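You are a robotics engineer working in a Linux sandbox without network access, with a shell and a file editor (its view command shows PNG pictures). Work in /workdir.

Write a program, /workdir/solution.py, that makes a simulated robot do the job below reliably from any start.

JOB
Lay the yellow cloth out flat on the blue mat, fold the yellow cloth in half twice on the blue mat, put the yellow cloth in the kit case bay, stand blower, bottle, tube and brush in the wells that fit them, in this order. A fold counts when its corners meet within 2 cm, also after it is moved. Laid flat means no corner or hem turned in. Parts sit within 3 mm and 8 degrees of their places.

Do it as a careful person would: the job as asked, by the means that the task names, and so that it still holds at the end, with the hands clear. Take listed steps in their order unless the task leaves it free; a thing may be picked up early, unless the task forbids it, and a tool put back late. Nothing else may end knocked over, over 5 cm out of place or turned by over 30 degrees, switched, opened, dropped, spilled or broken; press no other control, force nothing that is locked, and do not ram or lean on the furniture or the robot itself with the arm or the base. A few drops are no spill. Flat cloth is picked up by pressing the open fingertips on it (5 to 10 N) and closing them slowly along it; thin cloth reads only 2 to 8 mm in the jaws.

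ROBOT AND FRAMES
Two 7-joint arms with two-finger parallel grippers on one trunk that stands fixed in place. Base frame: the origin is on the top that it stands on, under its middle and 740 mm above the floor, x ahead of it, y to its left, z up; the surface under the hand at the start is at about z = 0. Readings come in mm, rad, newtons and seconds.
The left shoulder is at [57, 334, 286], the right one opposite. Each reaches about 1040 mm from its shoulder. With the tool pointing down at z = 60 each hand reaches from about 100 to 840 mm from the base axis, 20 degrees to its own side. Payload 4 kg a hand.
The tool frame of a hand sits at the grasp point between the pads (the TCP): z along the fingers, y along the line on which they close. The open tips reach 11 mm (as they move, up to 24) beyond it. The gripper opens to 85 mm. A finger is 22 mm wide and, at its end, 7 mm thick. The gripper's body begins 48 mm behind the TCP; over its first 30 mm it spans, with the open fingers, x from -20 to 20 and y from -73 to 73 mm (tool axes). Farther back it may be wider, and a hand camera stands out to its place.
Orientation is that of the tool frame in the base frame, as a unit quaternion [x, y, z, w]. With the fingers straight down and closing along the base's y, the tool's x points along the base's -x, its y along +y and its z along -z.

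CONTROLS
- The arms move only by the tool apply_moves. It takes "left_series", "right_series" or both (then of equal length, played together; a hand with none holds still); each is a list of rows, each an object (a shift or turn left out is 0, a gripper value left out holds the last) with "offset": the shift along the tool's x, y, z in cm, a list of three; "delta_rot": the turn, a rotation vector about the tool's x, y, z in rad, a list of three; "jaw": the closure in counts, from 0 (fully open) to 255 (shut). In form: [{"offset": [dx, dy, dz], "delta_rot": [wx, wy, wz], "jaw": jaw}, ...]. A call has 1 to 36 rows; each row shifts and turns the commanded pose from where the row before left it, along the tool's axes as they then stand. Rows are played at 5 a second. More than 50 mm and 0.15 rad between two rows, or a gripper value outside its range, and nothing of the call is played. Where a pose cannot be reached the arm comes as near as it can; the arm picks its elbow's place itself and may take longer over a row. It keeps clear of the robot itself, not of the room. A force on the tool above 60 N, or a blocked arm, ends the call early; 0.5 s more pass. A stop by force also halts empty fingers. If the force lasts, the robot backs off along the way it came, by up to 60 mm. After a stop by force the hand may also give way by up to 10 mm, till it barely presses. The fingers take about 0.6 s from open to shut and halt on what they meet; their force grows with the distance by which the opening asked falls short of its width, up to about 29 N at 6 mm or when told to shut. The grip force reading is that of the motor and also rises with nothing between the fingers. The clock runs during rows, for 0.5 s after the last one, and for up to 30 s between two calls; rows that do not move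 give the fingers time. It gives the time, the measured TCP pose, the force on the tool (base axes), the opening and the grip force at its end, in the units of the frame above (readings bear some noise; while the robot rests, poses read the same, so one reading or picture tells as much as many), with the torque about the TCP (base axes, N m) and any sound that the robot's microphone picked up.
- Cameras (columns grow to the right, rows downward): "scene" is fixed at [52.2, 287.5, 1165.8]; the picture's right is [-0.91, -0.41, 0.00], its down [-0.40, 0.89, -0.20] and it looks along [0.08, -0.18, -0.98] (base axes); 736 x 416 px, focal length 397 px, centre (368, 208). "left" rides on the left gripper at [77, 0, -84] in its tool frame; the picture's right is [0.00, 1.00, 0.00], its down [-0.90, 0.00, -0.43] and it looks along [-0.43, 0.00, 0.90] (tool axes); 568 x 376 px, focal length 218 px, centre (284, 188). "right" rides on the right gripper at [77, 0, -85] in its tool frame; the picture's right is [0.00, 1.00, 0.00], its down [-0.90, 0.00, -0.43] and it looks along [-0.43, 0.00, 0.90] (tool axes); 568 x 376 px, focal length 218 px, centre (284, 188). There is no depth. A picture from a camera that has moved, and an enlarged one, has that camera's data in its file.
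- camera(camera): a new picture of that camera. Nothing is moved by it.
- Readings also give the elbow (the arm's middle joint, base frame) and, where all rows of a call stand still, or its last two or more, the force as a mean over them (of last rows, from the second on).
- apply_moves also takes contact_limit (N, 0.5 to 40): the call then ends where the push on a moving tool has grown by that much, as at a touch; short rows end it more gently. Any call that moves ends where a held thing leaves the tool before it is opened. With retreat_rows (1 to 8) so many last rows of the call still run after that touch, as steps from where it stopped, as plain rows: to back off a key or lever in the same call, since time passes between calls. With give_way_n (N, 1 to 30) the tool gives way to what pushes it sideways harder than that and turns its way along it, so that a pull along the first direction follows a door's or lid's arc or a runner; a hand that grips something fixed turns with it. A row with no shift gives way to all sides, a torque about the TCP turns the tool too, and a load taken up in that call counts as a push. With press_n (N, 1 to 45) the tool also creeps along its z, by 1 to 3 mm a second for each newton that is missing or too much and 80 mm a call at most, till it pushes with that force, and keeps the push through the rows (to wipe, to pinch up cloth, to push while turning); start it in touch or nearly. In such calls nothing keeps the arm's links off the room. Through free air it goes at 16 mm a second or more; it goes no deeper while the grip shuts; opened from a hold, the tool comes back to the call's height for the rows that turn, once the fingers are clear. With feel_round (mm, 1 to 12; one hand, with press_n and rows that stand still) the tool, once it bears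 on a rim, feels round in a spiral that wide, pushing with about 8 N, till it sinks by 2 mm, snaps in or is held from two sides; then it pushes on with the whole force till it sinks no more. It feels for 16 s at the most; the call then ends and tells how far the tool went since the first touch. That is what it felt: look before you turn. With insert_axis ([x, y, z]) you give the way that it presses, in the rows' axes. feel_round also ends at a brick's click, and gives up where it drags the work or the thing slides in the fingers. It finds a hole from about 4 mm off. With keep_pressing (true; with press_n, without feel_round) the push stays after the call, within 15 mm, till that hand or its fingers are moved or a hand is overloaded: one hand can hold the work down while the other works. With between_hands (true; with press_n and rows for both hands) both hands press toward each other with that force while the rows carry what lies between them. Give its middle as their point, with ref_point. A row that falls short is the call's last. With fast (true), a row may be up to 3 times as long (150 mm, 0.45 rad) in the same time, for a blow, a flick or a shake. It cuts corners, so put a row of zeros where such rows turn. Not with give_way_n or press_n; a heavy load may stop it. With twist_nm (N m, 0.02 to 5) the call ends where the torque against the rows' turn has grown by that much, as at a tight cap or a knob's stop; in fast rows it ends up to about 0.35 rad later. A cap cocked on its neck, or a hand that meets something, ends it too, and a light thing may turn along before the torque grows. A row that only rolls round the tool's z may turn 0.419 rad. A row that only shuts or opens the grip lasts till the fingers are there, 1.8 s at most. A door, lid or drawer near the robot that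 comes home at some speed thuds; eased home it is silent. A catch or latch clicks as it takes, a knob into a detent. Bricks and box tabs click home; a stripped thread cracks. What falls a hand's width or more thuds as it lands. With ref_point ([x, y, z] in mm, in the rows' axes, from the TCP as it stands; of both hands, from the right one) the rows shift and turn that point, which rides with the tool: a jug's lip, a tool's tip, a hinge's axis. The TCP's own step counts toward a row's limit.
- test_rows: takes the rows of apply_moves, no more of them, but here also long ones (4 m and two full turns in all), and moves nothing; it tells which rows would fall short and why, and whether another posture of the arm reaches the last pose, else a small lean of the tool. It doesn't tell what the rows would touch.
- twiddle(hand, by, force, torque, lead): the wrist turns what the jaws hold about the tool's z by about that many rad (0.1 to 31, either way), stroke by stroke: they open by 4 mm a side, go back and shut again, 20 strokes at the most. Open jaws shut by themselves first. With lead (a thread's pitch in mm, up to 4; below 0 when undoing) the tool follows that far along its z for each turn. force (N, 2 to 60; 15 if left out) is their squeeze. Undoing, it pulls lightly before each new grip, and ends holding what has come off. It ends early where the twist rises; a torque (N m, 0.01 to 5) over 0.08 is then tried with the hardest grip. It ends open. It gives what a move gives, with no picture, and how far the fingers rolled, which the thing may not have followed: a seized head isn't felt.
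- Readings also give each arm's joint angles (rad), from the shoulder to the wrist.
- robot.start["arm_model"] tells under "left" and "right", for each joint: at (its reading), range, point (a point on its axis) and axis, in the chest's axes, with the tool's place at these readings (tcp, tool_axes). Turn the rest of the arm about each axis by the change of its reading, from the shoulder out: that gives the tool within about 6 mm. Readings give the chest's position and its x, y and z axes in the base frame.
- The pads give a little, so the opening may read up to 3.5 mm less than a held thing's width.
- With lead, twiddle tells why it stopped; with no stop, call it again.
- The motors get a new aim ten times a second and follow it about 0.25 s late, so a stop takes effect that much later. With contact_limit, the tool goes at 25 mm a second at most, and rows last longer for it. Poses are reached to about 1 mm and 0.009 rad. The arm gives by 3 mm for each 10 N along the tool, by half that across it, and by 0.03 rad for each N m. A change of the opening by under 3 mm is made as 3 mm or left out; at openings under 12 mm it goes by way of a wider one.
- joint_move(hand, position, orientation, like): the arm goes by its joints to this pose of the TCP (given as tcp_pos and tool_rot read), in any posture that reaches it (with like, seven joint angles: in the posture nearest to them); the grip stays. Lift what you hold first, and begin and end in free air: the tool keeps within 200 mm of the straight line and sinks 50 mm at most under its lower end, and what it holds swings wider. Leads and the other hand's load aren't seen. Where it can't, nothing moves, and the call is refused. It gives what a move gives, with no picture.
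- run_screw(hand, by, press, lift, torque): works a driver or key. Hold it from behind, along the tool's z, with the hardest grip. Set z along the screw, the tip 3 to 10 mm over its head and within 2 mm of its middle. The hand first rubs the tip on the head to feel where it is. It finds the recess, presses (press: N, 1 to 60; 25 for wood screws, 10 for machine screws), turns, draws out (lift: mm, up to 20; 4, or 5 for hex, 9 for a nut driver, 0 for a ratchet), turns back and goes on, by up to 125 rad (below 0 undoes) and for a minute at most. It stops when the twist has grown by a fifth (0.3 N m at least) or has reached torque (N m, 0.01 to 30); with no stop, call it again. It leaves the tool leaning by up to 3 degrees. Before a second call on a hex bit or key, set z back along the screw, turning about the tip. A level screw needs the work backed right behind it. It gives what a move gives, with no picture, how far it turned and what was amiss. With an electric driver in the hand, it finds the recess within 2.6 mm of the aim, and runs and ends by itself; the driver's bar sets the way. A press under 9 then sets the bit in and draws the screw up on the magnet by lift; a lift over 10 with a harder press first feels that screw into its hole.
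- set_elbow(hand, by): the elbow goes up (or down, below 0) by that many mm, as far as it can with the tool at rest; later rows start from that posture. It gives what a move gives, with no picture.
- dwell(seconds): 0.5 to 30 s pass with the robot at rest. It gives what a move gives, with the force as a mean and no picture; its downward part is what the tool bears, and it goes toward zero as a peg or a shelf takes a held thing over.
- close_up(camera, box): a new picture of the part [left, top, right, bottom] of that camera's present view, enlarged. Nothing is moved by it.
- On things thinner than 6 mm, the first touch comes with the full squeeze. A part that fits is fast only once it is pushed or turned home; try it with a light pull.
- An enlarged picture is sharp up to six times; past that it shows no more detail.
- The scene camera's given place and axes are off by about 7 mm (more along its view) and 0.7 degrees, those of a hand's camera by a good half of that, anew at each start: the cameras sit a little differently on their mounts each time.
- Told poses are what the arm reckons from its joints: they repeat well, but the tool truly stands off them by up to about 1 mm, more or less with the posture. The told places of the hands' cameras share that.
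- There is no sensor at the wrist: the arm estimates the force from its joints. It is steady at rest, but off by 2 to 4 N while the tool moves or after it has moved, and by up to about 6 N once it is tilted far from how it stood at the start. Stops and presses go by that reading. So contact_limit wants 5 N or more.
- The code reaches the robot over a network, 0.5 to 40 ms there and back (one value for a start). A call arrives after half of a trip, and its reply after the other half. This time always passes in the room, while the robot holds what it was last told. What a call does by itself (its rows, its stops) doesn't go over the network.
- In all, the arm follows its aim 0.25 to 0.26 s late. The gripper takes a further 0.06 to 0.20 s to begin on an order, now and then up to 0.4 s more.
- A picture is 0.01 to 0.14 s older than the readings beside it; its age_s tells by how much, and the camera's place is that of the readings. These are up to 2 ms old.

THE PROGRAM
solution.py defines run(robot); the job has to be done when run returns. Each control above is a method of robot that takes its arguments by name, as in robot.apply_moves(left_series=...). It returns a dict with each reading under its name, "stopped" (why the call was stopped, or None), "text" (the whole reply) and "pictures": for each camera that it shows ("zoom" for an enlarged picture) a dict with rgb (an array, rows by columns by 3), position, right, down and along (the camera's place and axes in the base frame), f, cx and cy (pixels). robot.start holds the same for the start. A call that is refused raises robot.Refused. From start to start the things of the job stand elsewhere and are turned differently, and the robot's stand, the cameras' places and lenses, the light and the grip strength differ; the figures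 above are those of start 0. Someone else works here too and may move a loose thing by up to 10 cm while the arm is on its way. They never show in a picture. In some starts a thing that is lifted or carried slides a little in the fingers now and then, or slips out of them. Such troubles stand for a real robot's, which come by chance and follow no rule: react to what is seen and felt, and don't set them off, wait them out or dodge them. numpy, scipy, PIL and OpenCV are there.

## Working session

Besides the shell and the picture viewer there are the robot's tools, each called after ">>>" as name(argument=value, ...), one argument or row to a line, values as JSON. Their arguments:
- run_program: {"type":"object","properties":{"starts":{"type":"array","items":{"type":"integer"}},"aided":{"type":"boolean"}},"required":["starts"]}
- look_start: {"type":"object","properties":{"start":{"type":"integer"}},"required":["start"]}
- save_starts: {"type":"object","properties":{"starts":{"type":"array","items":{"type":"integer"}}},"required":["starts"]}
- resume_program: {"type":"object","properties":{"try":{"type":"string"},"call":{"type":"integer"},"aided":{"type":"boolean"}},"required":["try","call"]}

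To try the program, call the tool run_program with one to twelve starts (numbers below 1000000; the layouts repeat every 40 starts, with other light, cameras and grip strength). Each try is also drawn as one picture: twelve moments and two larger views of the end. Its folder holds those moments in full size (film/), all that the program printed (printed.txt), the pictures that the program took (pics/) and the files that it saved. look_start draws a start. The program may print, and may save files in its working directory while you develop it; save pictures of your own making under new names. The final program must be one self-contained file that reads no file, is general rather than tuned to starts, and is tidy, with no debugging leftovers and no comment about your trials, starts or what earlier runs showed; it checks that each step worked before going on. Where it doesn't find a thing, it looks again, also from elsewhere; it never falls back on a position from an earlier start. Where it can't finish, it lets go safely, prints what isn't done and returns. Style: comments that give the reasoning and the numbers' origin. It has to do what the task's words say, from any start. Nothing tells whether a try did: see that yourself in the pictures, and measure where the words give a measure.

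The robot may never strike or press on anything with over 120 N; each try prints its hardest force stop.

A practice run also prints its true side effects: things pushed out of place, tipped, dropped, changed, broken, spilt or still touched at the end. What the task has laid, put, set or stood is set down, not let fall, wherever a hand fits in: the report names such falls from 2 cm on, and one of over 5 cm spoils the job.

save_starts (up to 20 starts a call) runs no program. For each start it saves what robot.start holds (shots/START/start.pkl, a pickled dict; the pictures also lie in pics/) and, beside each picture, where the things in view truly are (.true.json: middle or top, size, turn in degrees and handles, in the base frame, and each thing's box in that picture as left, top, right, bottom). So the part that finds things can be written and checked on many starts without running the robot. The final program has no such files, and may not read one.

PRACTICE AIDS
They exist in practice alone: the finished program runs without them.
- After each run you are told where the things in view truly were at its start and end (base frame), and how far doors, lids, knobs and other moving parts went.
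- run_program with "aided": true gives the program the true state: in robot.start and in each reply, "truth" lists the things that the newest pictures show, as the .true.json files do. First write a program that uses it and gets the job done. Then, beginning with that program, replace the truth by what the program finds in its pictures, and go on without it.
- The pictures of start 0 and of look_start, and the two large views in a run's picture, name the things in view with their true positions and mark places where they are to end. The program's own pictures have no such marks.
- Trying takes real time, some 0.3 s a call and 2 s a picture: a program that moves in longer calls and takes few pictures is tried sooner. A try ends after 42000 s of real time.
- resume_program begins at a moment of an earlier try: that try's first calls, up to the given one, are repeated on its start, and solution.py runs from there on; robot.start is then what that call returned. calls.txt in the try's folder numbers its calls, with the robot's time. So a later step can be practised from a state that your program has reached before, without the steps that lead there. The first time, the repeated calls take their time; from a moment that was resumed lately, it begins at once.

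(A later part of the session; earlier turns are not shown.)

```bash
cd /workdir; ls; wc -l dev/*.py | tail -60; cat mk
```

```text
__pycache__
dev
fl
lg
ll
mk
mont.py
pics
pl
runs
shots
solution.py
start0
summ.py
sv
     6 dev/e31.py
    40 dev/e4.py
    38 dev/e5.py
    11 dev/e6.py
    20 dev/e7.py
    25 dev/e8.py
    12 dev/e9.py
     8 dev/ed.py
    25 dev/fake.py
     8 dev/fold.py
    11 dev/full.py
    80 dev/hang.py
    87 dev/lib0.py
    64 dev/lib1.py
    40 dev/lib2.py
    26 dev/lib3.py
    13 dev/looks.py
    32 dev/off.py
   208 dev/outline.py
   424 dev/parts.py
   408 dev/parts_v047.py
     9 dev/picof.py
    17 dev/probe.py
    90 dev/spy.py
   135 dev/survey.py
    13 dev/t1.py
    20 dev/t10.py
    27 dev/t11.py
    17 dev/t12.py
    25 dev/t13.py
    44 dev/t14.py
    13 dev/t15.py
     4 dev/t16.py
    16 dev/t17.py
    19 dev/t18.py
    10 dev/t19.py
    19 dev/t2.py
     5 dev/t20.py
    17 dev/t21.py
    17 dev/t22.py
    12 dev/t23.py
    33 dev/t24.py
    11 dev/t25.py
    11 dev/t26.py
    18 dev/t27.py
     9 dev/t28.py
    23 dev/t29.py
     9 dev/t3.py
    18 dev/t30.py
    27 dev/t31.py
    17 dev/t32.py
    14 dev/t33.py
    22 dev/t4.py
    27 dev/t5.py
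    17 dev/t6.py
     8 dev/t7.py
    15 dev/t8.py
    14 dev/t9.py
   462 dev/vision.py
  7451 total
#!/bin/bash
cd /workdir/dev; for f in "$@"; do cat $f.py; echo; echo; done > ../solution.py; python3 -m py_compile ../solution.py
```

```bash
cd /workdir; wc -l dev/{core,vision,survey,outline,hang,cloth,parts,spy,lib3,fold,full}.py; cat dev/core.py
```

```text
   322 dev/core.py
   462 dev/vision.py
   135 dev/survey.py
   208 dev/outline.py
    80 dev/hang.py
   676 dev/cloth.py
   424 dev/parts.py
    90 dev/spy.py
    26 dev/lib3.py
     8 dev/fold.py
    11 dev/full.py
  2442 total
from dataclasses import dataclass, replace
from functools import cached_property
import itertools
import re

import cv2
import numpy as np
from scipy import ndimage
from scipy.optimize import least_squares
from scipy.spatial.distance import cdist
from scipy.spatial.transform import Rotation

# Lengths are in mm and angles in degrees, in the base frame, unless a name says otherwise.

HANDS = ("left", "right")
SIDE = {"left": 1, "right": -1}
OTHER = {"left": "right", "right": "left"}
UP = np.array([0.0, 0.0, 1.0])
TOOL_DOWN = np.diag([-1.0, 1.0, -1.0])
JAW_MAX, HALF_FINGER = 85.0, 11.0
ROW_S, ROW_RAD, CALL_ROWS = 0.2, 0.14, 36  # apply_moves' row time and limits, the turn with a margin
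FULL_SPEED = 240.0                         # mm/s: 48 of the 50 mm allowed in a row

# From arm_model: the wrist lies 310 behind the TCP; with these links and the elbow's
# stop at 145 degrees it can be 243 to 735 from the shoulder. A margin is kept at both ends.
SHOULDER = {hand: np.array([60.0, 330.0 * SIDE[hand], 286.0]) for hand in HANDS}
UPPER_ARM, FOREARM, WRIST_BACK = 421.0, 314.0, 310.0
WRIST_NEAR, WRIST_FAR = 256.0, 712.0
WRIST_BEND, WRIST_ROLL = 110.0, 165.0  # the last two joints stop at 117 and 175


class Trouble(Exception):
    """A step did not work; the message says what was seen or felt."""


def unit(vector):
    return np.asarray(vector, float) / max(np.linalg.norm(vector), 1e-9)


def heading(angle):
    return np.array([np.cos(np.radians(angle)), np.sin(np.radians(angle))])


def bearing(vector):
    return float(np.degrees(np.arctan2(vector[1], vector[0])))


def wrap(angle):
    return (angle + 180.0) % 360.0 - 180.0


def left_of(vector):
    return np.array([-vector[1], vector[0]])


def at_height(xy, z):
    xy = np.asarray(xy, float)[..., :2]
    return np.concatenate([xy, np.full(xy.shape[:-1] + (1,), float(z))], axis=-1)


def tip_reach(opening):
    """How far the tips stand beyond the TCP: an arc through the stated 11 (open) and 24 (shut)."""
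    return 24.4 - 57.0 + np.sqrt(57.0 ** 2 - (opening / 2 - 5.0) ** 2)


# ---------------------------------------------------------------- moving the arms


@dataclass(frozen=True, eq=False)
class Pose:
    """A hand's pose. At yaw 0 it closes along y, with its camera toward the robot; yaw is not
    wrapped, so that a turn never crosses the wrist's stop. lean points where the wrist leans to."""
    pos: np.ndarray
    yaw: float
    lean: np.ndarray = (0.0, 0.0)

    def __post_init__(self):
        object.__setattr__(self, "pos", np.array(self.pos, float))
        object.__setattr__(self, "lean", np.array(self.lean, float))

    @cached_property
    def axes(self):
        lean = Rotation.from_rotvec([-self.lean[1], self.lean[0], 0.0], degrees=True)
        return (lean * Rotation.from_euler("z", self.yaw, degrees=True)).as_matrix() @ TOOL_DOWN

    @property
    def wrist(self):
        return self.pos - WRIST_BACK * self.axes[:, 2]

    def moved(self, shift):
        return replace(self, pos=self.pos + shift)

    def raised(self, by):
        return self.moved([0.0, 0.0, by])

    def toward(self, other, share):
        return Pose(self.pos + share * (other.pos - self.pos), self.yaw + share * (other.yaw - self.yaw),
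                    self.lean + share * (other.lean - self.lean))


def tilted(pos, yaw, tilt):
    """A pose tilted about the closing line, with the camera on the upper side."""
    return Pose(pos, yaw, tilt * heading(yaw))


def middle_yaw(hand, pose):
    """The yaw at which the last joint is at zero: the camera then faces away from the shoulder."""
    return bearing(pose.wrist - SHOULDER[hand]) + 180.0 * SIDE[hand]


def unwound(hand, pose):
    """The same pose, its yaw counted within the wrist's range."""
    middle = middle_yaw(hand, pose)
    return replace(pose, yaw=middle + wrap(pose.yaw - middle))


def forearm(hand, pose):
    """The direction from the elbow, in its highest place, to the wrist."""
    reach = pose.wrist - SHOULDER[hand]
    span = np.linalg.norm(reach)
    share = np.clip((span ** 2 + FOREARM ** 2 - UPPER_ARM ** 2) / (2 * span * FOREARM), -1, 1)
    return share * reach / span - np.sqrt(1 - share ** 2) * unit(UP - reach * reach[2] / span ** 2)


def plain_posture(hand, pose):
    """The seven joint angles at which the arm takes this pose within one upright plane."""
    azimuth, lower, tool = bearing(pose.wrist - SHOULDER[hand]), forearm(hand, pose), pose.axes[:, 2]
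    upper, hinge = unit(pose.wrist - FOREARM * lower - SHOULDER[hand]), at_height(heading(azimuth + 90), 0)

    def angle(first, second, axis):
        return np.degrees(np.arctan2(np.linalg.det([first, second, axis]), first @ second))

    bend, roll = unit(np.cross(lower, tool)), middle_yaw(hand, pose) - pose.yaw
    roll += wrap(angle(bend, -pose.axes[:, 1], tool) - roll)
    return np.array([-SIDE[hand] * azimuth, angle(UP, upper, hinge), 0, angle(upper, lower, hinge),
                     SIDE[hand] * angle(hinge, bend, lower), angle(lower, tool, bend), SIDE[hand] * roll])


def in_reach(hand, pose, roll=WRIST_ROLL):
    """Whether the arm takes this pose in its plain posture, with all joints well within their ranges."""
    return (WRIST_NEAR < np.linalg.norm(pose.wrist - SHOULDER[hand]) < WRIST_FAR
            and bool(np.all(np.abs(plain_posture(hand, pose)[5:]) < (WRIST_BEND, roll))))


def row_between(old, new):
    return {"offset": (old.axes.T @ (new.pos - old.pos) / 10).tolist(),
            "delta_rot": Rotation.from_matrix(old.axes.T @ new.axes).as_rotvec().tolist()}


def hand_balls(pose, opening):
    """The hand and wrist as balls (middles, radii), measured in the other hand's pictures."""
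    finger = [(x, side * (opening / 2 + 3.5), tip_reach(opening) - back, 5.5)
              for x in (-6, 6) for back in (5.5, 15, 25, 35) for side in (-1, 1)]
    links = [(0, side * y, z, radius) for side in (-1, 1)
             for y, z, radius in ((opening / 2 + 14, -20, 17), (opening / 4 + 30, -45, 21), (46, -68, 23))]
    body = [(0, 0, -70, 32), (0, 0, -110, 42), (82, 0, -98, 22), (50, 0, -100, 24), (-34, 0, -98, 27),
            (52, 25, -148, 33), (52, -25, -148, 33)] + [(0, 0, z, 52) for z in range(-160, -320, -50)]
    balls = np.array(finger + links + body, float)
    return pose.pos + balls[:, :3] @ pose.axes.T, balls[:, 3]


def gap_between(first, second):
    """The least gap between two sets of balls."""
    return float(np.min(cdist(first[0], second[0]) - first[1][:, None] - second[1]))


def hands_gap(poses, opening):
    """The gap between the hands. The robot itself holds their points 178 behind the TCP about 131 apart."""
    wrists = [poses[hand].pos - 178 * poses[hand].axes[:, 2] for hand in HANDS]
    return min(np.linalg.norm(wrists[0] - wrists[1]) - 133,
               gap_between(*(hand_balls(poses[hand], opening) for hand in HANDS)))


def arms_gap(poses):
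    """The gap between the forearms, which the robot keeps about 140 apart."""
    left, right = (poses[hand].wrist - np.linspace(0, FOREARM, 9)[:, None] * forearm(hand, poses[hand]) for hand in HANDS)
    return cdist(left, right).min() - 140


def along_way(first, last, pitch=40.0):
    """Both hands' poses along a straight stretch, about pitch mm (or half as many degrees) apart."""
    length = max(max(np.linalg.norm(last[hand].pos - first[hand].pos), 2 * abs(last[hand].yaw - first[hand].yaw))
                 for hand in last)
    return [{**first, **{hand: first[hand].toward(last[hand], share) for hand in last}}
            for share in np.linspace(0, 1, int(length / pitch) + 2)[1:]]


@dataclass
class Step:
    """One straight stretch for one or both hands; the jaws go evenly to their new opening."""
    poses: dict = None
    jaws: dict = None
    speed: float = FULL_SPEED
    rows: int = 1


class Arms:
    """Turns absolute poses into apply_moves' relative rows and keeps the newest readings."""

    def __init__(self, robot):
        self.robot = robot
        self.readings = dict(robot.start)
        self.aim, self.jaw = {}, {}
        for hand in HANDS:
            self.aim[hand] = self.first_pose(hand)
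            self.jaw[hand] = self.width(hand)

    def first_pose(self, hand):
        pose = self.measured(hand, 0.0)
        last_joint = np.degrees(self.readings[hand + "_joint angles"][6])
        return self.measured(hand, middle_yaw(hand, pose) - SIDE[hand] * last_joint)

    def measured(self, hand, near_yaw):
        axes = Rotation.from_quat(self.readings[hand + "_tool_rot"]).as_matrix()
        back = -axes[:, 2]
        lean = unit(back[:2]) * np.degrees(np.arctan2(np.linalg.norm(back[:2]), back[2]))
        upright = Rotation.from_rotvec([lean[1], -lean[0], 0.0], degrees=True).as_matrix() @ axes
        yaw = near_yaw + wrap(bearing(-upright[:, 0]) - near_yaw)
        return Pose(self.readings[hand + "_tcp_pos"], yaw, lean)

    def pose(self, hand):
        return self.measured(hand, self.aim[hand].yaw)

    def width(self, hand):
        return self.readings[hand + "_width"]

    def force(self, hand):
        return np.array(self.readings[hand + "_ft_force"], float)

    def winding(self, hand):
        """How far the first and third joints have wound away from the plain posture."""
        off = np.degrees(self.readings[hand + "_joint angles"]) - plain_posture(hand, self.pose(hand))
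        return np.abs(off[[0, 2]]).max()

    def unwind(self, hand):
        """Brings the arm back to its plain posture, if it can. The hand ends where it began."""
        pose = self.pose(hand)
        log('unwind', hand, round(self.winding(hand)))
        try:
            self.readings.update(self.robot.joint_move(
                hand=hand, position=pose.pos.tolist(), orientation=Rotation.from_matrix(pose.axes).as_quat().tolist(),
                like=np.radians(plain_posture(hand, pose)).tolist()))
        except self.robot.Refused as refusal:
            print("The arm keeps its posture:", refusal)
        self.aim[hand] = self.pose(hand)

    def rows_for(self, steps, hands):
        """The rows of these steps, each with the aims and openings that it leads to."""
        aim, jaw, rows = dict(self.aim), dict(self.jaw), []
        for step in steps:
            first, first_jaw = dict(aim), dict(jaw)
            goal, count = {**aim, **(step.poses or {})}, step.rows
            for hand in hands:
                shift = np.linalg.norm(goal[hand].pos - aim[hand].pos)
                marks = [aim[hand].toward(goal[hand], share).axes for share in np.linspace(0, 1, 5)]
                turn = 4 * max(Rotation.from_matrix(a.T @ b).magnitude() for a, b in zip(marks, marks[1:]))
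                count = max(count, int(np.ceil(shift / (step.speed * ROW_S))), int(np.ceil(turn / ROW_RAD)))
            for share in np.arange(1, count + 1) / count:
                row = {}
                for hand in hands:
                    new = first[hand].toward(goal[hand], share)
                    row[hand], aim[hand] = row_between(aim[hand], new), new
                    if hand in (step.jaws or {}):
                        jaw[hand] = first_jaw[hand] + share * (step.jaws[hand] - first_jaw[hand])
                        row[hand]["jaw"] = int(np.clip(round(255 * (1 - jaw[hand] / JAW_MAX)), 0, 255))
                rows.append((row, dict(aim), dict(jaw)))
        return rows

    def move(self, *steps, **options):
        """Plays the steps. Returns why they ended early, or None."""
        hands = [hand for hand in HANDS if any(hand in {**(s.poses or {}), **(s.jaws or {})} for s in steps)]
        rows = self.rows_for(steps, hands)
        for first in range(0, len(rows), CALL_ROWS):
            part = rows[first:first + CALL_ROWS]
            series = {hand + "_series": [row[hand] for row, *_ in part] for hand in hands}
            reply = self.robot.apply_moves(**series, **options)
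            self.readings.update(reply)
            short = next((line for line in reply["text"].splitlines() if "out of reach" in line), None)
            cause = reply["stopped"] or short
            last = re.search(r"row (\d+)", reply["text"]) if cause else None
            _, self.aim, self.jaw = part[min(int(last.group(1)), len(part)) - 1 if last else -1]
            # Rows add to the robot's own aim, which it resets at a stop or at a joint's end. The readings
            # show that aim, except while the tool presses on something or the hands are held apart.
            apart = hands_gap(self.aim, max(self.jaw.values())) > 0
            for hand in hands:
                seen, aim = self.pose(hand), self.aim[hand]
                astray = (np.linalg.norm(seen.lean - aim.lean) > 1.5
                          or np.linalg.norm(seen.pos - aim.pos) > 1.5 and seen.pos[2] > 75)
                if DEBUG and not cause and (np.linalg.norm(seen.pos - aim.pos) > 4 or np.linalg.norm(seen.lean - aim.lean) > 1): log('OFF', hand, apart, R0(seen.pos - aim.pos, 1), R0(seen.lean - aim.lean, 1))
                if cause or "press_n" in options or astray and apart:
                    self.aim[hand] = seen
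            if cause:
                return cause
        return None

    def go(self, *steps, **options):
        """Plays steps that have to run to their end."""
        cause = self.move(*steps, **options)
        if cause:
            raise Trouble(f"a move ended early: {cause}")

    def settle(self, *steps):
        """Plays steps that end in free air and rests there, so that pictures and readings agree."""
        self.go(*steps, Step(rows=2))
        for hand in steps[-1].poses:
            self.aim[hand] = replace(self.aim[hand], pos=self.pose(hand).pos)

    def can_follow(self, way):
        """Asks the robot whether the hands can go through these poses from where they are."""
        aim, series = dict(self.aim), {hand: [] for hand in HANDS if any(hand in poses for poses in way)}
        for poses in way:
            first, goal = dict(aim), {**aim, **poses}
            count = int(max(abs(goal[hand].yaw - aim[hand].yaw) for hand in series) // 60) + 1
            for share, hand in itertools.product(np.arange(1, count + 1) / count, series):
                new = first[hand].toward(goal[hand], share)
                series[hand].append(row_between(aim[hand], new))
                aim[hand] = new
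        try:
            text = self.robot.test_rows(**{hand + "_series": rows for hand, rows in series.items()})["text"]
        except self.robot.Refused:
            return False
        return "every row is in reach" in text and "fall short" not in text
```

```bash
cd /workdir; sed -n 1,420p dev/cloth.py
```

```text
# ---------------------------------------------------------------- handling the cloth

PRESS = 0.8       # the arm gives 3 mm for 10 N: this and the cloth's 1.7 mm press with about 8 N
INSET = 9.0       # of a pinch from the corner: the finger covers it, or it would fold round the finger
SLACK = 3.0       # left between two grips, since taut cloth would be pulled out of one
RIDGE = 1.4, 2.75  # one layer's ridge reads 1.5 to 2.4 in the jaws; less slips out, and more is two layers
EMPTY = 0.25      # shut jaws read 0.0, and 0.7 more for each layer between them
NEAR = 125.0      # the least x for hanging cloth, which then clears the mast's foot
HANG = np.array([350.0, 40.0, 470.0])  # the cloth's diagonal (424) then hangs clear of the case
HANG_YAWS = 135.0 + np.arange(-150, 151, 30)
WATCH = tilted([350, -220, 215], -90, 75)
ASIDE = {"left": tilted([430, 400, 330], 90, 30), "right": tilted([430, -330, 250], -90, 45)}
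RIM = 7.0         # of the table's white edge shows beyond the mat
OVERHANG = 19.0   # a finger can lift 10 to 25 mm of overhanging cloth from below
# The held end's way onto the lower one: how far short of it, how high, and the lean of a hand that has it
# by its faces. A higher arch would lift the lower half; under a lower one the crease has to roll, and drags it.
ARCH = ((110, 116, 8), (75, 95, 16), (42, 62, 22), (14, 28, 28), (0, 12, 28))
NARROW = 0.75 * CLOTH     # tells a folded side from a whole one
OPEN = 0.87 * CLOTH ** 2  # with this area no more than corners and hems are turned in
LEANS = sorted(itertools.product((0, 5, -5, 10, -10, 15, -15, 20, -20, 28, 35), repeat=2), key=np.linalg.norm)
HEAP, FLAT, STRIP, PACKET, STOWED = range(5)


# A hem is pinched across, with the outer fingertip 3 on the cloth and the inner one at rest.
# Narrower pinches often push up no ridge.
PINCH, PINCH_DEPTH = 28.0, 31.0


def holding(point, yaw, lean):
    """The pose that has the shut fingertips' middle at this point."""
    pose = Pose(point, yaw, lean)
    return pose.moved(-tip_reach(0) * pose.axes[:, 2])


def tips_at(point, yaw, tilt):
    """The pose with the shut fingertips' middle above this point, and their lowest edge at its height."""
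    return holding(point + HALF_FINGER * abs(np.sin(np.radians(tilt))) * UP, yaw, tilt * heading(yaw))


def tips_of(pose):
    return pose.pos + tip_reach(0) * pose.axes[:, 2]


def eased(hand, pose):
    """The pose, leant about its fingertips as little as it takes to be in reach."""
    away = unit((pose.wrist - SHOULDER[hand])[:2])
    options = (holding(tips_of(pose), pose.yaw, pose.lean + way * more * away) for more in range(0, 41, 4) for way in (1, -1))
    return next((option for option in options if in_reach(hand, option)), pose)


def abreast(middle, span, z, lean, turn=0.0):
    """Both hands side by side, closing along the bearing turn and leaning that way by lean. Close together, they have
    their cameras on the outer sides and lean apart. Else both cameras are on the left, which allows a quarter turn."""
    ahead, aside = heading(turn), heading(turn + 90)
    yaws, apart = ({"left": 270, "right": -270}, 5) if span < NARROW else ({"left": 270, "right": -90}, 0)
    return {hand: eased(hand, holding(at_height(middle + SIDE[hand] * span / 2 * aside, z), turn + yaws[hand],
                                      lean * ahead + apart * SIDE[hand] * aside)) for hand in HANDS}


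def opened_back(poses, opening):
    """The same hands opened toward the robot: their far fingertips stay where they are."""
    return {hand: pose.moved((tip_reach(0) - tip_reach(opening)) * pose.axes[:, 2]
                             - opening / 2 * np.sign(pose.axes[0, 1]) * pose.axes[:, 1]) for hand, pose in poses.items()}


def shifted(poses, xy=(0, 0), z=0.0):
    return {hand: pose.moved(at_height(xy, z)) for hand, pose in poses.items()}


def span_of(poses):
    return tips_of(poses["left"]) - tips_of(poses["right"])


def spaced(poses, by):
    """Both hands' poses, this much further apart."""
    return {hand: pose.moved(SIDE[hand] * by / 2 * unit(span_of(poses))) for hand, pose in poses.items()}


@dataclass(frozen=True, eq=False)
class Mark:
    """A point of a hem at which a hand is to pinch it."""
    rim: np.ndarray
    inward: np.ndarray

    @property
    def point(self):
        """Where the fingertips meet."""
        return at_height(self.rim + PINCH_DEPTH * self.inward, 0)

    @property
    def slide(self):
        """How far the hand slides while it shuts: the inner finger stays put, so the cloth isn't dragged."""
        return PINCH / 2 * self.inward


def edge_marks(edge):
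    return [Mark(rim, edge.inward) for rim in (edge.start + INSET * edge.along, edge.end - INSET * edge.along)]


@dataclass(frozen=True)
class Way:
    """Both hands' poses from a pinch to its release, and the mark that each one takes."""
    cost: float
    poses: list
    marks: dict


def cheapest(ways):
    return min(filter(None, ways), key=lambda way: way.cost, default=None)


class Cloth:
    """Lays the cloth out, folds it and puts it into the bay. It looks before each step and
    goes on from the state that it sees, so a step that failed is made good."""

    def __init__(self, site):
        self.site, self.arms = site, site.arms
        self.stage, self.spreads, self.swept = HEAP, 0, False
        self.held = 0  # the bearing that the hem faces by which it was last laid
        self.random = np.random.default_rng(1)

    @property
    def middle(self):
        """Where the flat cloth is to lie: 18 inside the mat's far edge and 45 from the case."""
        return np.array([self.site.far - 18, self.site.case.outline()[:, 1].min() - 45]) - CLOTH / 2

    @property
    def brink(self):
        """The x of the table's far edge."""
        return self.site.far + RIM

    def floor(self, xy):
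        return CASE_FLOOR if self.site.case.in_bay(xy) else 0.0

    def look(self):
        """Finds the cloth and checks on the case from afar, then takes the outline from four sides."""
        site = self.site
        site.travel({**site.lookout(self.middle[1], (380, 380)), "left": site.over_case()})
        whole = [site.eyes.look(hand) for hand in HANDS]
        site.follow_case(whole[0])
        rough = Outline(whole, (10, site.right), (site.far + 50, site.case.centre[1] + 140))
        low, high = rough.line.min(axis=0) - 30, rough.line.max(axis=0) + 30
        box, views = box_round((low + high) / 2, (high - low) / 2, 0, 20), []
        for reaches in ((380, 480), (480, 380)):
            site.travel(site.lookout(np.clip(rough.middle[1], -150, 220), reaches))
            views += [site.eyes.look(hand, box) for hand in HANDS]
        outline = Outline(views, low, high, self.floor(rough.middle) + 1)
        if DEBUG: dump(outline, self)
        return outline

    def stage_of(self, outline):
        """What the outline shows. A heap can look like a fold, so it counts one step on at the most."""
        lengths = np.array(sorted(outline.side_pairs, key=sum))
        stray = max(outline.stray(edge) for edge in outline.sides)
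        beyond = outline.line[:, 0].max() - self.site.far

        def sized(short, long):
            return all(low < length < high for pair, (low, high) in zip(lengths, (short, long)) for length in pair)

        # A fold whose corners miss by some mm leaves the cloth wider than its half by half of that.
        whole, half = (CLOTH - 17, CLOTH + 14), (CLOTH / 2 - 14, CLOTH / 2 + 11)
        packet = sized(half, half) and stray < 14
        stages = {STOWED: packet and self.site.case.in_bay(outline.line, -2), PACKET: packet and not self.site.case.in_bay(outline.middle),
                  STRIP: sized(half, whole) and stray < 11,
                  FLAT: sized(whole, whole) and stray < 14.5 and (beyond < 4 or self.stage == FLAT) and not outline.ears and outline.area > 0.96 * CLOTH ** 2}
        log('sides', R0(lengths), round(stray, 1), len(outline.ears), round(outline.area / CLOTH ** 2, 3), round(beyond))
        return max((stage for stage, seen in stages.items() if seen and beyond < RIM + 32 and stage <= self.stage + 1), default=HEAP)

    # ------------------------------------------------------------ pinching

    def has_room(self, hand, pose, opening, margin=8.0):
        return in_reach(hand, pose) and self.site.clearance(hand_balls(pose, opening)) > margin

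    @staticmethod
    def pressed(poses, opening, slide):
        """Where the hands press on the mat with open fingers if, on shutting, they are to slide to these poses."""
        return shifted(poses, -np.asarray(slide), tip_reach(opening) - tip_reach(0) - PRESS)

    def pinch(self, poses, opening, slide=(0, 0)):
        """Presses the fingertips on the cloth, shuts them and lifts them just off it. Returns the jaws' openings."""
        start = self.pressed(poses, opening, slide)
        self.arms.go(Step(shifted(start, z=13), speed=120), Step(start, speed=30), Step(rows=1),
                     Step(shifted(poses, z=-PRESS), dict.fromkeys(poses, 0), rows=7), Step(rows=2),
                     Step(shifted(poses, z=6), speed=30), Step(rows=1))
        log('pinch', [self.arms.width(h) for h in poses])
        return {hand: self.arms.width(hand) for hand in poses}

    def unpinch(self, poses, opening, slide=(0, 0)):
        """Undoes a pinch: the fingertips press on the cloth and draw its ridge flat as they open."""
        end = self.pressed(poses, opening + 3, slide)
        self.arms.go(Step(shifted(poses, z=-PRESS), speed=30), Step(end, dict.fromkeys(poses, opening + 3), rows=7),
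                     Step(rows=1), Step(shifted(end, z=9), speed=30), Step(shifted(end, z=70)))

    def pair_way(self, marks, stations):
        """The best way for both hands through these pairs of points, closing across the line between them.
        They lean along it as little as it takes to have reach and room. None if no way does."""
        ways = []
        for first, *cameras in itertools.product((0, 1), (0, 180), (0, 180)):
            ends = {"left": first, "right": 1 - first}
            turns = np.unwrap([bearing(pair[first] - pair[1 - first]) for pair in stations], period=360)
            if np.abs(wrap(turns - 90)).max() > 112:  # the arms would cross
                continue
            yaws, apart = {}, {}
            for hand, camera in zip(HANDS, cameras):
                halfway = Pose(stations[len(turns) // 2][ends[hand]], turns.mean() + camera)
                yaws[hand] = turns - turns.mean() + unwound(hand, halfway).yaw
                apart[hand] = SIDE[hand] * (-1 if camera else 1)

            def poses_at(index, leans):
                return {hand: tips_at(stations[index][ends[hand]], yaws[hand][index], apart[hand] * lean)
                        for hand, lean in zip(HANDS, leans)}

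            def fits(poses):
                return (all(self.has_room(hand, pose, PINCH + 4) for hand, pose in poses.items())
                        and hands_gap(poses, PINCH + 4) > 4 and arms_gap(poses) > 10)

            take = next((leans for leans in LEANS if fits(poses_at(0, leans)) and fits(shifted(poses_at(0, leans), -marks[0].slide))), None)
            lay = take and next((leans for leans in LEANS if fits(poses_at(-1, leans))), None)
            for start, end in ((take, take), (take, lay)) if lay else ():
                poses = [{hand: eased(hand, pose) for hand, pose in poses_at(index, leans).items()}
                         for index, leans in enumerate(np.linspace(start, end, len(stations)))]
                if all(fits(pair) for pair in poses):
                    turning = sum(abs(yaws[hand][0] - self.arms.aim[hand].yaw) for hand in HANDS) / 40
                    ways.append(Way(np.abs([start, end]).sum() + np.ptp(turns) / 6 + turning, poses,
                                    {hand: marks[index] for hand, index in ends.items()}))
                    break
        return cheapest(ways)

    def trailing_way(self, marks, lead, hang, end, outward, run):
        """The way to lift the cloth by these marks till it hangs free, and to trail it down for the length
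        of run till the hands are at either side of end. What faced the bearing lead then faces outward."""
        points, back, swing = np.array([mark.point for mark in marks]), -heading(outward), wrap(outward - lead)
        start, end = points.mean(axis=0), at_height(end, self.floor(end))

        def station(middle, share):
            return middle + turned(points - start, share * swing)

        # The hands rise over the cloth's middle, so that it isn't dragged.
        up = at_height(start[:2] + 0.45 * hang * np.mean([mark.inward for mark in marks], axis=0), hang + CASE_TOP)
        up[0] = max(up[0], NEAR)
        top = end + at_height(run * back, hang + CASE_TOP - end[2])
        stations = [points, station(start + [0.1, 0.1, 0.3] * (up - start), 0)]
        stations += [station(up + share * (top - up), share) for share in np.linspace(0, 1, int(abs(swing) / 25) + 3)]
        # The lower hem is either brushed along the mat before it lies down, or drawn in over the table's
        # edge, which catches what is tucked under and turns it out.
        down = ((0, hang - 70), (55, hang - 95), (150, 0.42 * hang)) if outward else ((0, hang), (40, hang - 14), (0.42 * hang, 0.72 * hang))
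        # The flap beyond the pinch comes down straight, or it would catch on the mat and tuck under.
        stations += [station(end + at_height((run - gone) * back, z), 1) for gone, z in down + (
            (run - 14, 30), (run - 17, 11), (run - 14, 3), (run, 0))]
        return self.pair_way(marks, stations)

    def get_ready(self, ready, opening, onward):
        """Brings the open hands to these poses. Returns whether they can go on from there through the further ones."""
        for limit in (30, 10):
            self.site.unwind(limit)
            self.site.travel(ready, opening)
            if self.arms.can_follow(onward):
                return True
        return False

    def take(self, outline, way):
        """Pinches one layer of the cloth at the way's marks, after a last look from just above. Returns
        the way's further poses, spaced to suit the grips; None if the hands can't go there or took hold badly."""
        slide, poses = way.marks["left"].slide, {}
        if not self.get_ready(shifted(way.poses[0], -slide, 70), PINCH, way.poses):
            return None
        log('way', round(way.cost), [(round(p.yaw), round(p.lean @ heading(p.yaw))) for q in (way.poses[0], way.poses[-1]) for p in q.values()])
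        for hand, mark in way.marks.items():
            shift = outline.shift_in(self.site.eyes.look(hand, box_round(mark.rim, 55, 0, 5)), mark.rim + 8 * mark.inward)
            if shift is None and self.stage == HEAP:  # high folds shift with the point of view
                return None
            if shift is None:
                raise Trouble("the cloth is no longer where it was")
            poses[hand] = way.poses[0][hand].moved(at_height(shift + outline.rim(mark.rim, mark.inward) * mark.inward, 0))
            if not self.has_room(hand, poses[hand].moved(at_height(-slide, 0)), PINCH + 4, 5):
                return None
        if not all(RIDGE[0] < width < RIDGE[1] for width in self.pinch(poses, PINCH, slide).values()):
            self.unpinch(poses, PINCH, slide)
            return None
        more = np.linalg.norm(span_of(poses)) - np.linalg.norm(span_of(way.poses[0])) - SLACK
        return [spaced(pair, more) for pair in way.poses[1:]]

    # ------------------------------------------------------------ laying it flat

    @staticmethod
    def handles(outline):
        """The stretches of hem by which the cloth can be trailed out, each with its flaws in mm."""
        if outline.area < OPEN:
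            return outline.hems + [(edge, 60 + (CLOTH - edge.length) / 3) for edge in outline.hem_parts if 120 < edge.length < CLOTH - 25]

        def eared(tip):
            return any(np.linalg.norm(ear.tip - tip) < 30 for ear in outline.ears)

        def cut(tip):
            return np.linalg.norm(outline.line - tip, axis=1).min() * (1.5 if eared(tip) else 0.7)

        # A corner that is held stays as it is, so a hem should have its full length and no ear.
        sides = [(Edge(side.start + cut(side.start) * side.along, side.end - cut(side.end) * side.along), 25) for side in outline.sides]
        return [(edge, flaws + 2 * abs(CLOTH - edge.length) + 25 * (eared(edge.start) + eared(edge.end))) for edge, flaws in outline.hems + sides]

    def spread(self, outline):
        """Trails the cloth out by the neatest hem, or by a long part of one. Returns whether it did.
        A corner that tucked under tends to do so again, so chance has a growing share in the choice."""
        plans = []
        for number, (edge, flaws) in enumerate(sorted(self.handles(outline), key=lambda pair: pair[1])[:5]):
            marks, lead = edge_marks(edge), bearing(-edge.inward)
            for outward in (0, 180):
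                if abs(wrap(outward - lead)) < 125 and max(mark.rim[0] for mark in marks) < self.site.far + 3:
                    end = self.middle + (CLOTH / 2 - PINCH_DEPTH + outward / 30) * heading(outward)
                    run = self.brink + 45 - end[0] if outward else min(end[0] - NEAR, 370)
                    way = self.trailing_way(marks, lead, np.hypot(CLOTH, CLOTH - edge.length) - PINCH_DEPTH + 5, end, outward, run)
                    if way:
                        # Only the table's edge turns tucks out, and only in a hem that it hasn't just had.
                        tucks_stay = (outline.area > OPEN) * (45 * (outward == 0) + 45 * (abs(wrap(lead - self.held)) < 45))
                        plans.append((flaws + tucks_stay + way.cost / 4 + self.random.uniform(0, 6 * self.spreads), number, way, outward))
        tried = []
        for _, number, way, outward in sorted(plans, key=lambda plan: plan[0]):
            if number not in tried and len(tried) < 3:
                tried.append(number)
                log('spread', round(np.linalg.norm(span_of(way.poses[0])) + 2 * INSET), 'faces', round(bearing(-way.marks['left'].inward)), 'to', outward)
                path = self.take(outline, way)
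                if path:
                    self.arms.go(*(Step(poses, speed=150) for poses in path[:-7]), Step(rows=4),
                                 *(Step(poses, speed=speed) for poses, speed in zip(path[-7:-1], (150, 100, 130, 130, 50, 40))))
                    self.unpinch(path[-1], PINCH, -(PINCH / 2 + 1.5) * heading(outward))
                    self.held = outward
                    return True
        return False

    def sweep(self, ear):
        """Turns out a corner that is folded over on top. A shut fingertip catches the flap from the inside,
        rises with it, tips it over its fold and smooths it down. Returns whether a hand had the room."""
        ways = []
        for hand, side, tilt in itertools.product(HANDS, (90, -90), (0, 12, -12, 24)):
            first = unwound(hand, tips_at(at_height(ear.tip, 0), bearing(ear.inward) + side, tilt))
            way = [first.moved(at_height((inside + 7) * ear.inward, z)) for inside, z in (
                (2 * ear.gap + 18, 15), (2 * ear.gap + 18, 3), (2 * ear.gap - 4, 3), (ear.gap, 8), (ear.gap - 8, 8),
                (ear.gap - 18, 1.5), (ear.gap - 28, 1.5), (ear.gap - 28, 70))]
            if all(self.has_room(hand, pose, 0) for pose in way):
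                ways.append((abs(tilt) + abs(first.yaw - self.arms.aim[hand].yaw) / 20, hand, way))
        if not ways:
            return False
        _, hand, way = min(ways, key=lambda option: option[0])
        log('sweep', hand, R0(ear.tip), round(ear.gap))
        self.site.travel({hand: way[0].raised(55), OTHER[hand]: ASIDE[OTHER[hand]]}, 0)
        self.arms.go(*(Step({hand: pose}, speed=speed) for pose, speed in zip(way, (120, 30, 50, 50, 50, 40, 40, 120))))
        return True

    def corner_pinch(self, corner):
        """The left hand's pose and opening for pinching up a corner of the outline; None if it has no room."""
        edge = max(corner.before, corner.after, key=lambda edge: edge.length)
        if edge.length > 35 and corner.angle > 60:
            closing, opening = edge.inward, 30.0
            inset = min(self.random.uniform(16, 56), edge.length - 15)
            point = corner.tip + inset * (edge.along if edge is corner.after else -edge.along) + (3 + opening / 2) * closing
        else:
            closing, opening = left_of(corner.inward), 40.0
            point = corner.tip + (corner.gap + 20) * corner.inward
        options = [unwound("left", tips_at(at_height(point, self.floor(point)), bearing(closing) + side, tilt))
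                   for tilt in (0, 12, -12, 24, 36) for side in (90, -90)]
        options = [pose for pose in options if point[0] < self.site.far - 15
                   and self.has_room("left", pose, opening + 4) and in_reach("left", pose.raised(150))]
        pose = min(options, key=lambda pose: np.linalg.norm(pose.lean) + 0.05 * abs(pose.yaw - 100), default=None)
        return pose and (pose, opening)

    def take_corner(self, outline):
        """Lifts the cloth by the bend of its outline that looks most like one of its corners. Chance
        has a share in the choice, lest the same heap come about again and again."""
        def looks(corner):
            return (min(corner.before.length, corner.after.length, 50) - abs(corner.angle - 78) - 3 * corner.gap
                    + self.random.uniform(0, 20))

        pinches = filter(None, map(self.corner_pinch, sorted(outline.corners, key=looks, reverse=True)))
        for pose, opening in itertools.islice(pinches, 3):
            log('corner', R0(pose.pos), opening, R0(pose.lean), R0(np.sort(np.linalg.norm(SPY.corners()[:, :2] - pose.pos[:2], axis=1))) if SPY.truth else '')
            self.site.unwind(20)
            self.site.travel({"left": pose.raised(70), "right": ASIDE["right"]}, opening)
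            if self.pinch({"left": pose}, opening)["left"] > EMPTY:
                self.arms.go(Step({"left": pose.raised(150)}, speed=120))
                return
            self.unpinch({"left": pose}, opening)
        raise Trouble("no corner of the cloth could be pinched up")

    def scan(self):
        """Hangs the cloth from the left hand and turns it before the right one's camera."""
        yaws = HANG_YAWS if self.arms.aim["left"].yaw < HANG_YAWS.mean() else HANG_YAWS[::-1]
        self.arms.go(Step({"left": tips_at(HANG, yaws[0], 0), "right": WATCH}, {"right": JAW_MAX}, speed=150), Step(rows=8))
        if self.arms.winding("right") > 15:
            self.arms.unwind("right")
        views = {}
        for yaw in yaws:
            self.arms.go(Step({"left": tips_at(HANG, yaw, 0)}, rows=5), Step(rows=3))
            views[yaw] = self.site.eyes.look("right", box_round(HANG, 100, HANG[2] - 430, HANG[2] - 130))
        if DEBUG: dump_scan(HANG, views)
        return Drape(HANG, views)

    def snatch(self, tip):
        """Turns this tip of the hanging cloth toward the right hand, which takes it. Returns the spot, or None."""
        yaw = HANG_YAWS.mean() + np.clip(wrap(-62 - tip.facing - HANG_YAWS.mean()), -150, 150)
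        facing = np.clip(wrap(tip.facing + yaw), -70, -45)
        spot = HANG + turned(tip.point - 16 * unit(tip.point), yaw) - at_height(18 * heading(facing), 0)
        pose = tilted(spot, facing, 70)
        ready, there = (pose.moved(-back * pose.axes[:, 2]) for back in (100, tip_reach(0)))
        if not (in_reach("right", ready) and self.has_room("right", there, 56)):
            log('no reach', R0(spot), round(facing))
            return None
        turn_rows = int(abs(yaw - self.arms.aim["left"].yaw) / 6) + 1
        self.arms.go(Step({"left": tips_at(HANG, yaw, 0), "right": ready}, {"right": 56}, rows=turn_rows), Step(rows=10))
        self.arms.go(Step({"right": there}, speed=80), Step(jaws={"right": 0}, rows=4), Step(rows=1))
        log('snatch', round(tip.distance), round(tip.seen, 1), round(np.linalg.norm(tip.point[:2])), R0(spot), round(facing), self.arms.width("right"))
        if self.arms.width("right") > EMPTY:
            return spot
        self.arms.go(Step(jaws={"right": 56}, rows=2), Step({"right": ready}))
        return None

    def lay_from_air(self, spot):
        """Swings the line between the two grips level, and trails the cloth onto the mat toward the
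        robot. The grips stay crumpled, but the hem that hung lowest comes to lie free and straight."""
        span = np.linalg.norm(spot - HANG) - 4
        far, y = self.site.far, self.middle[1] - 10
```

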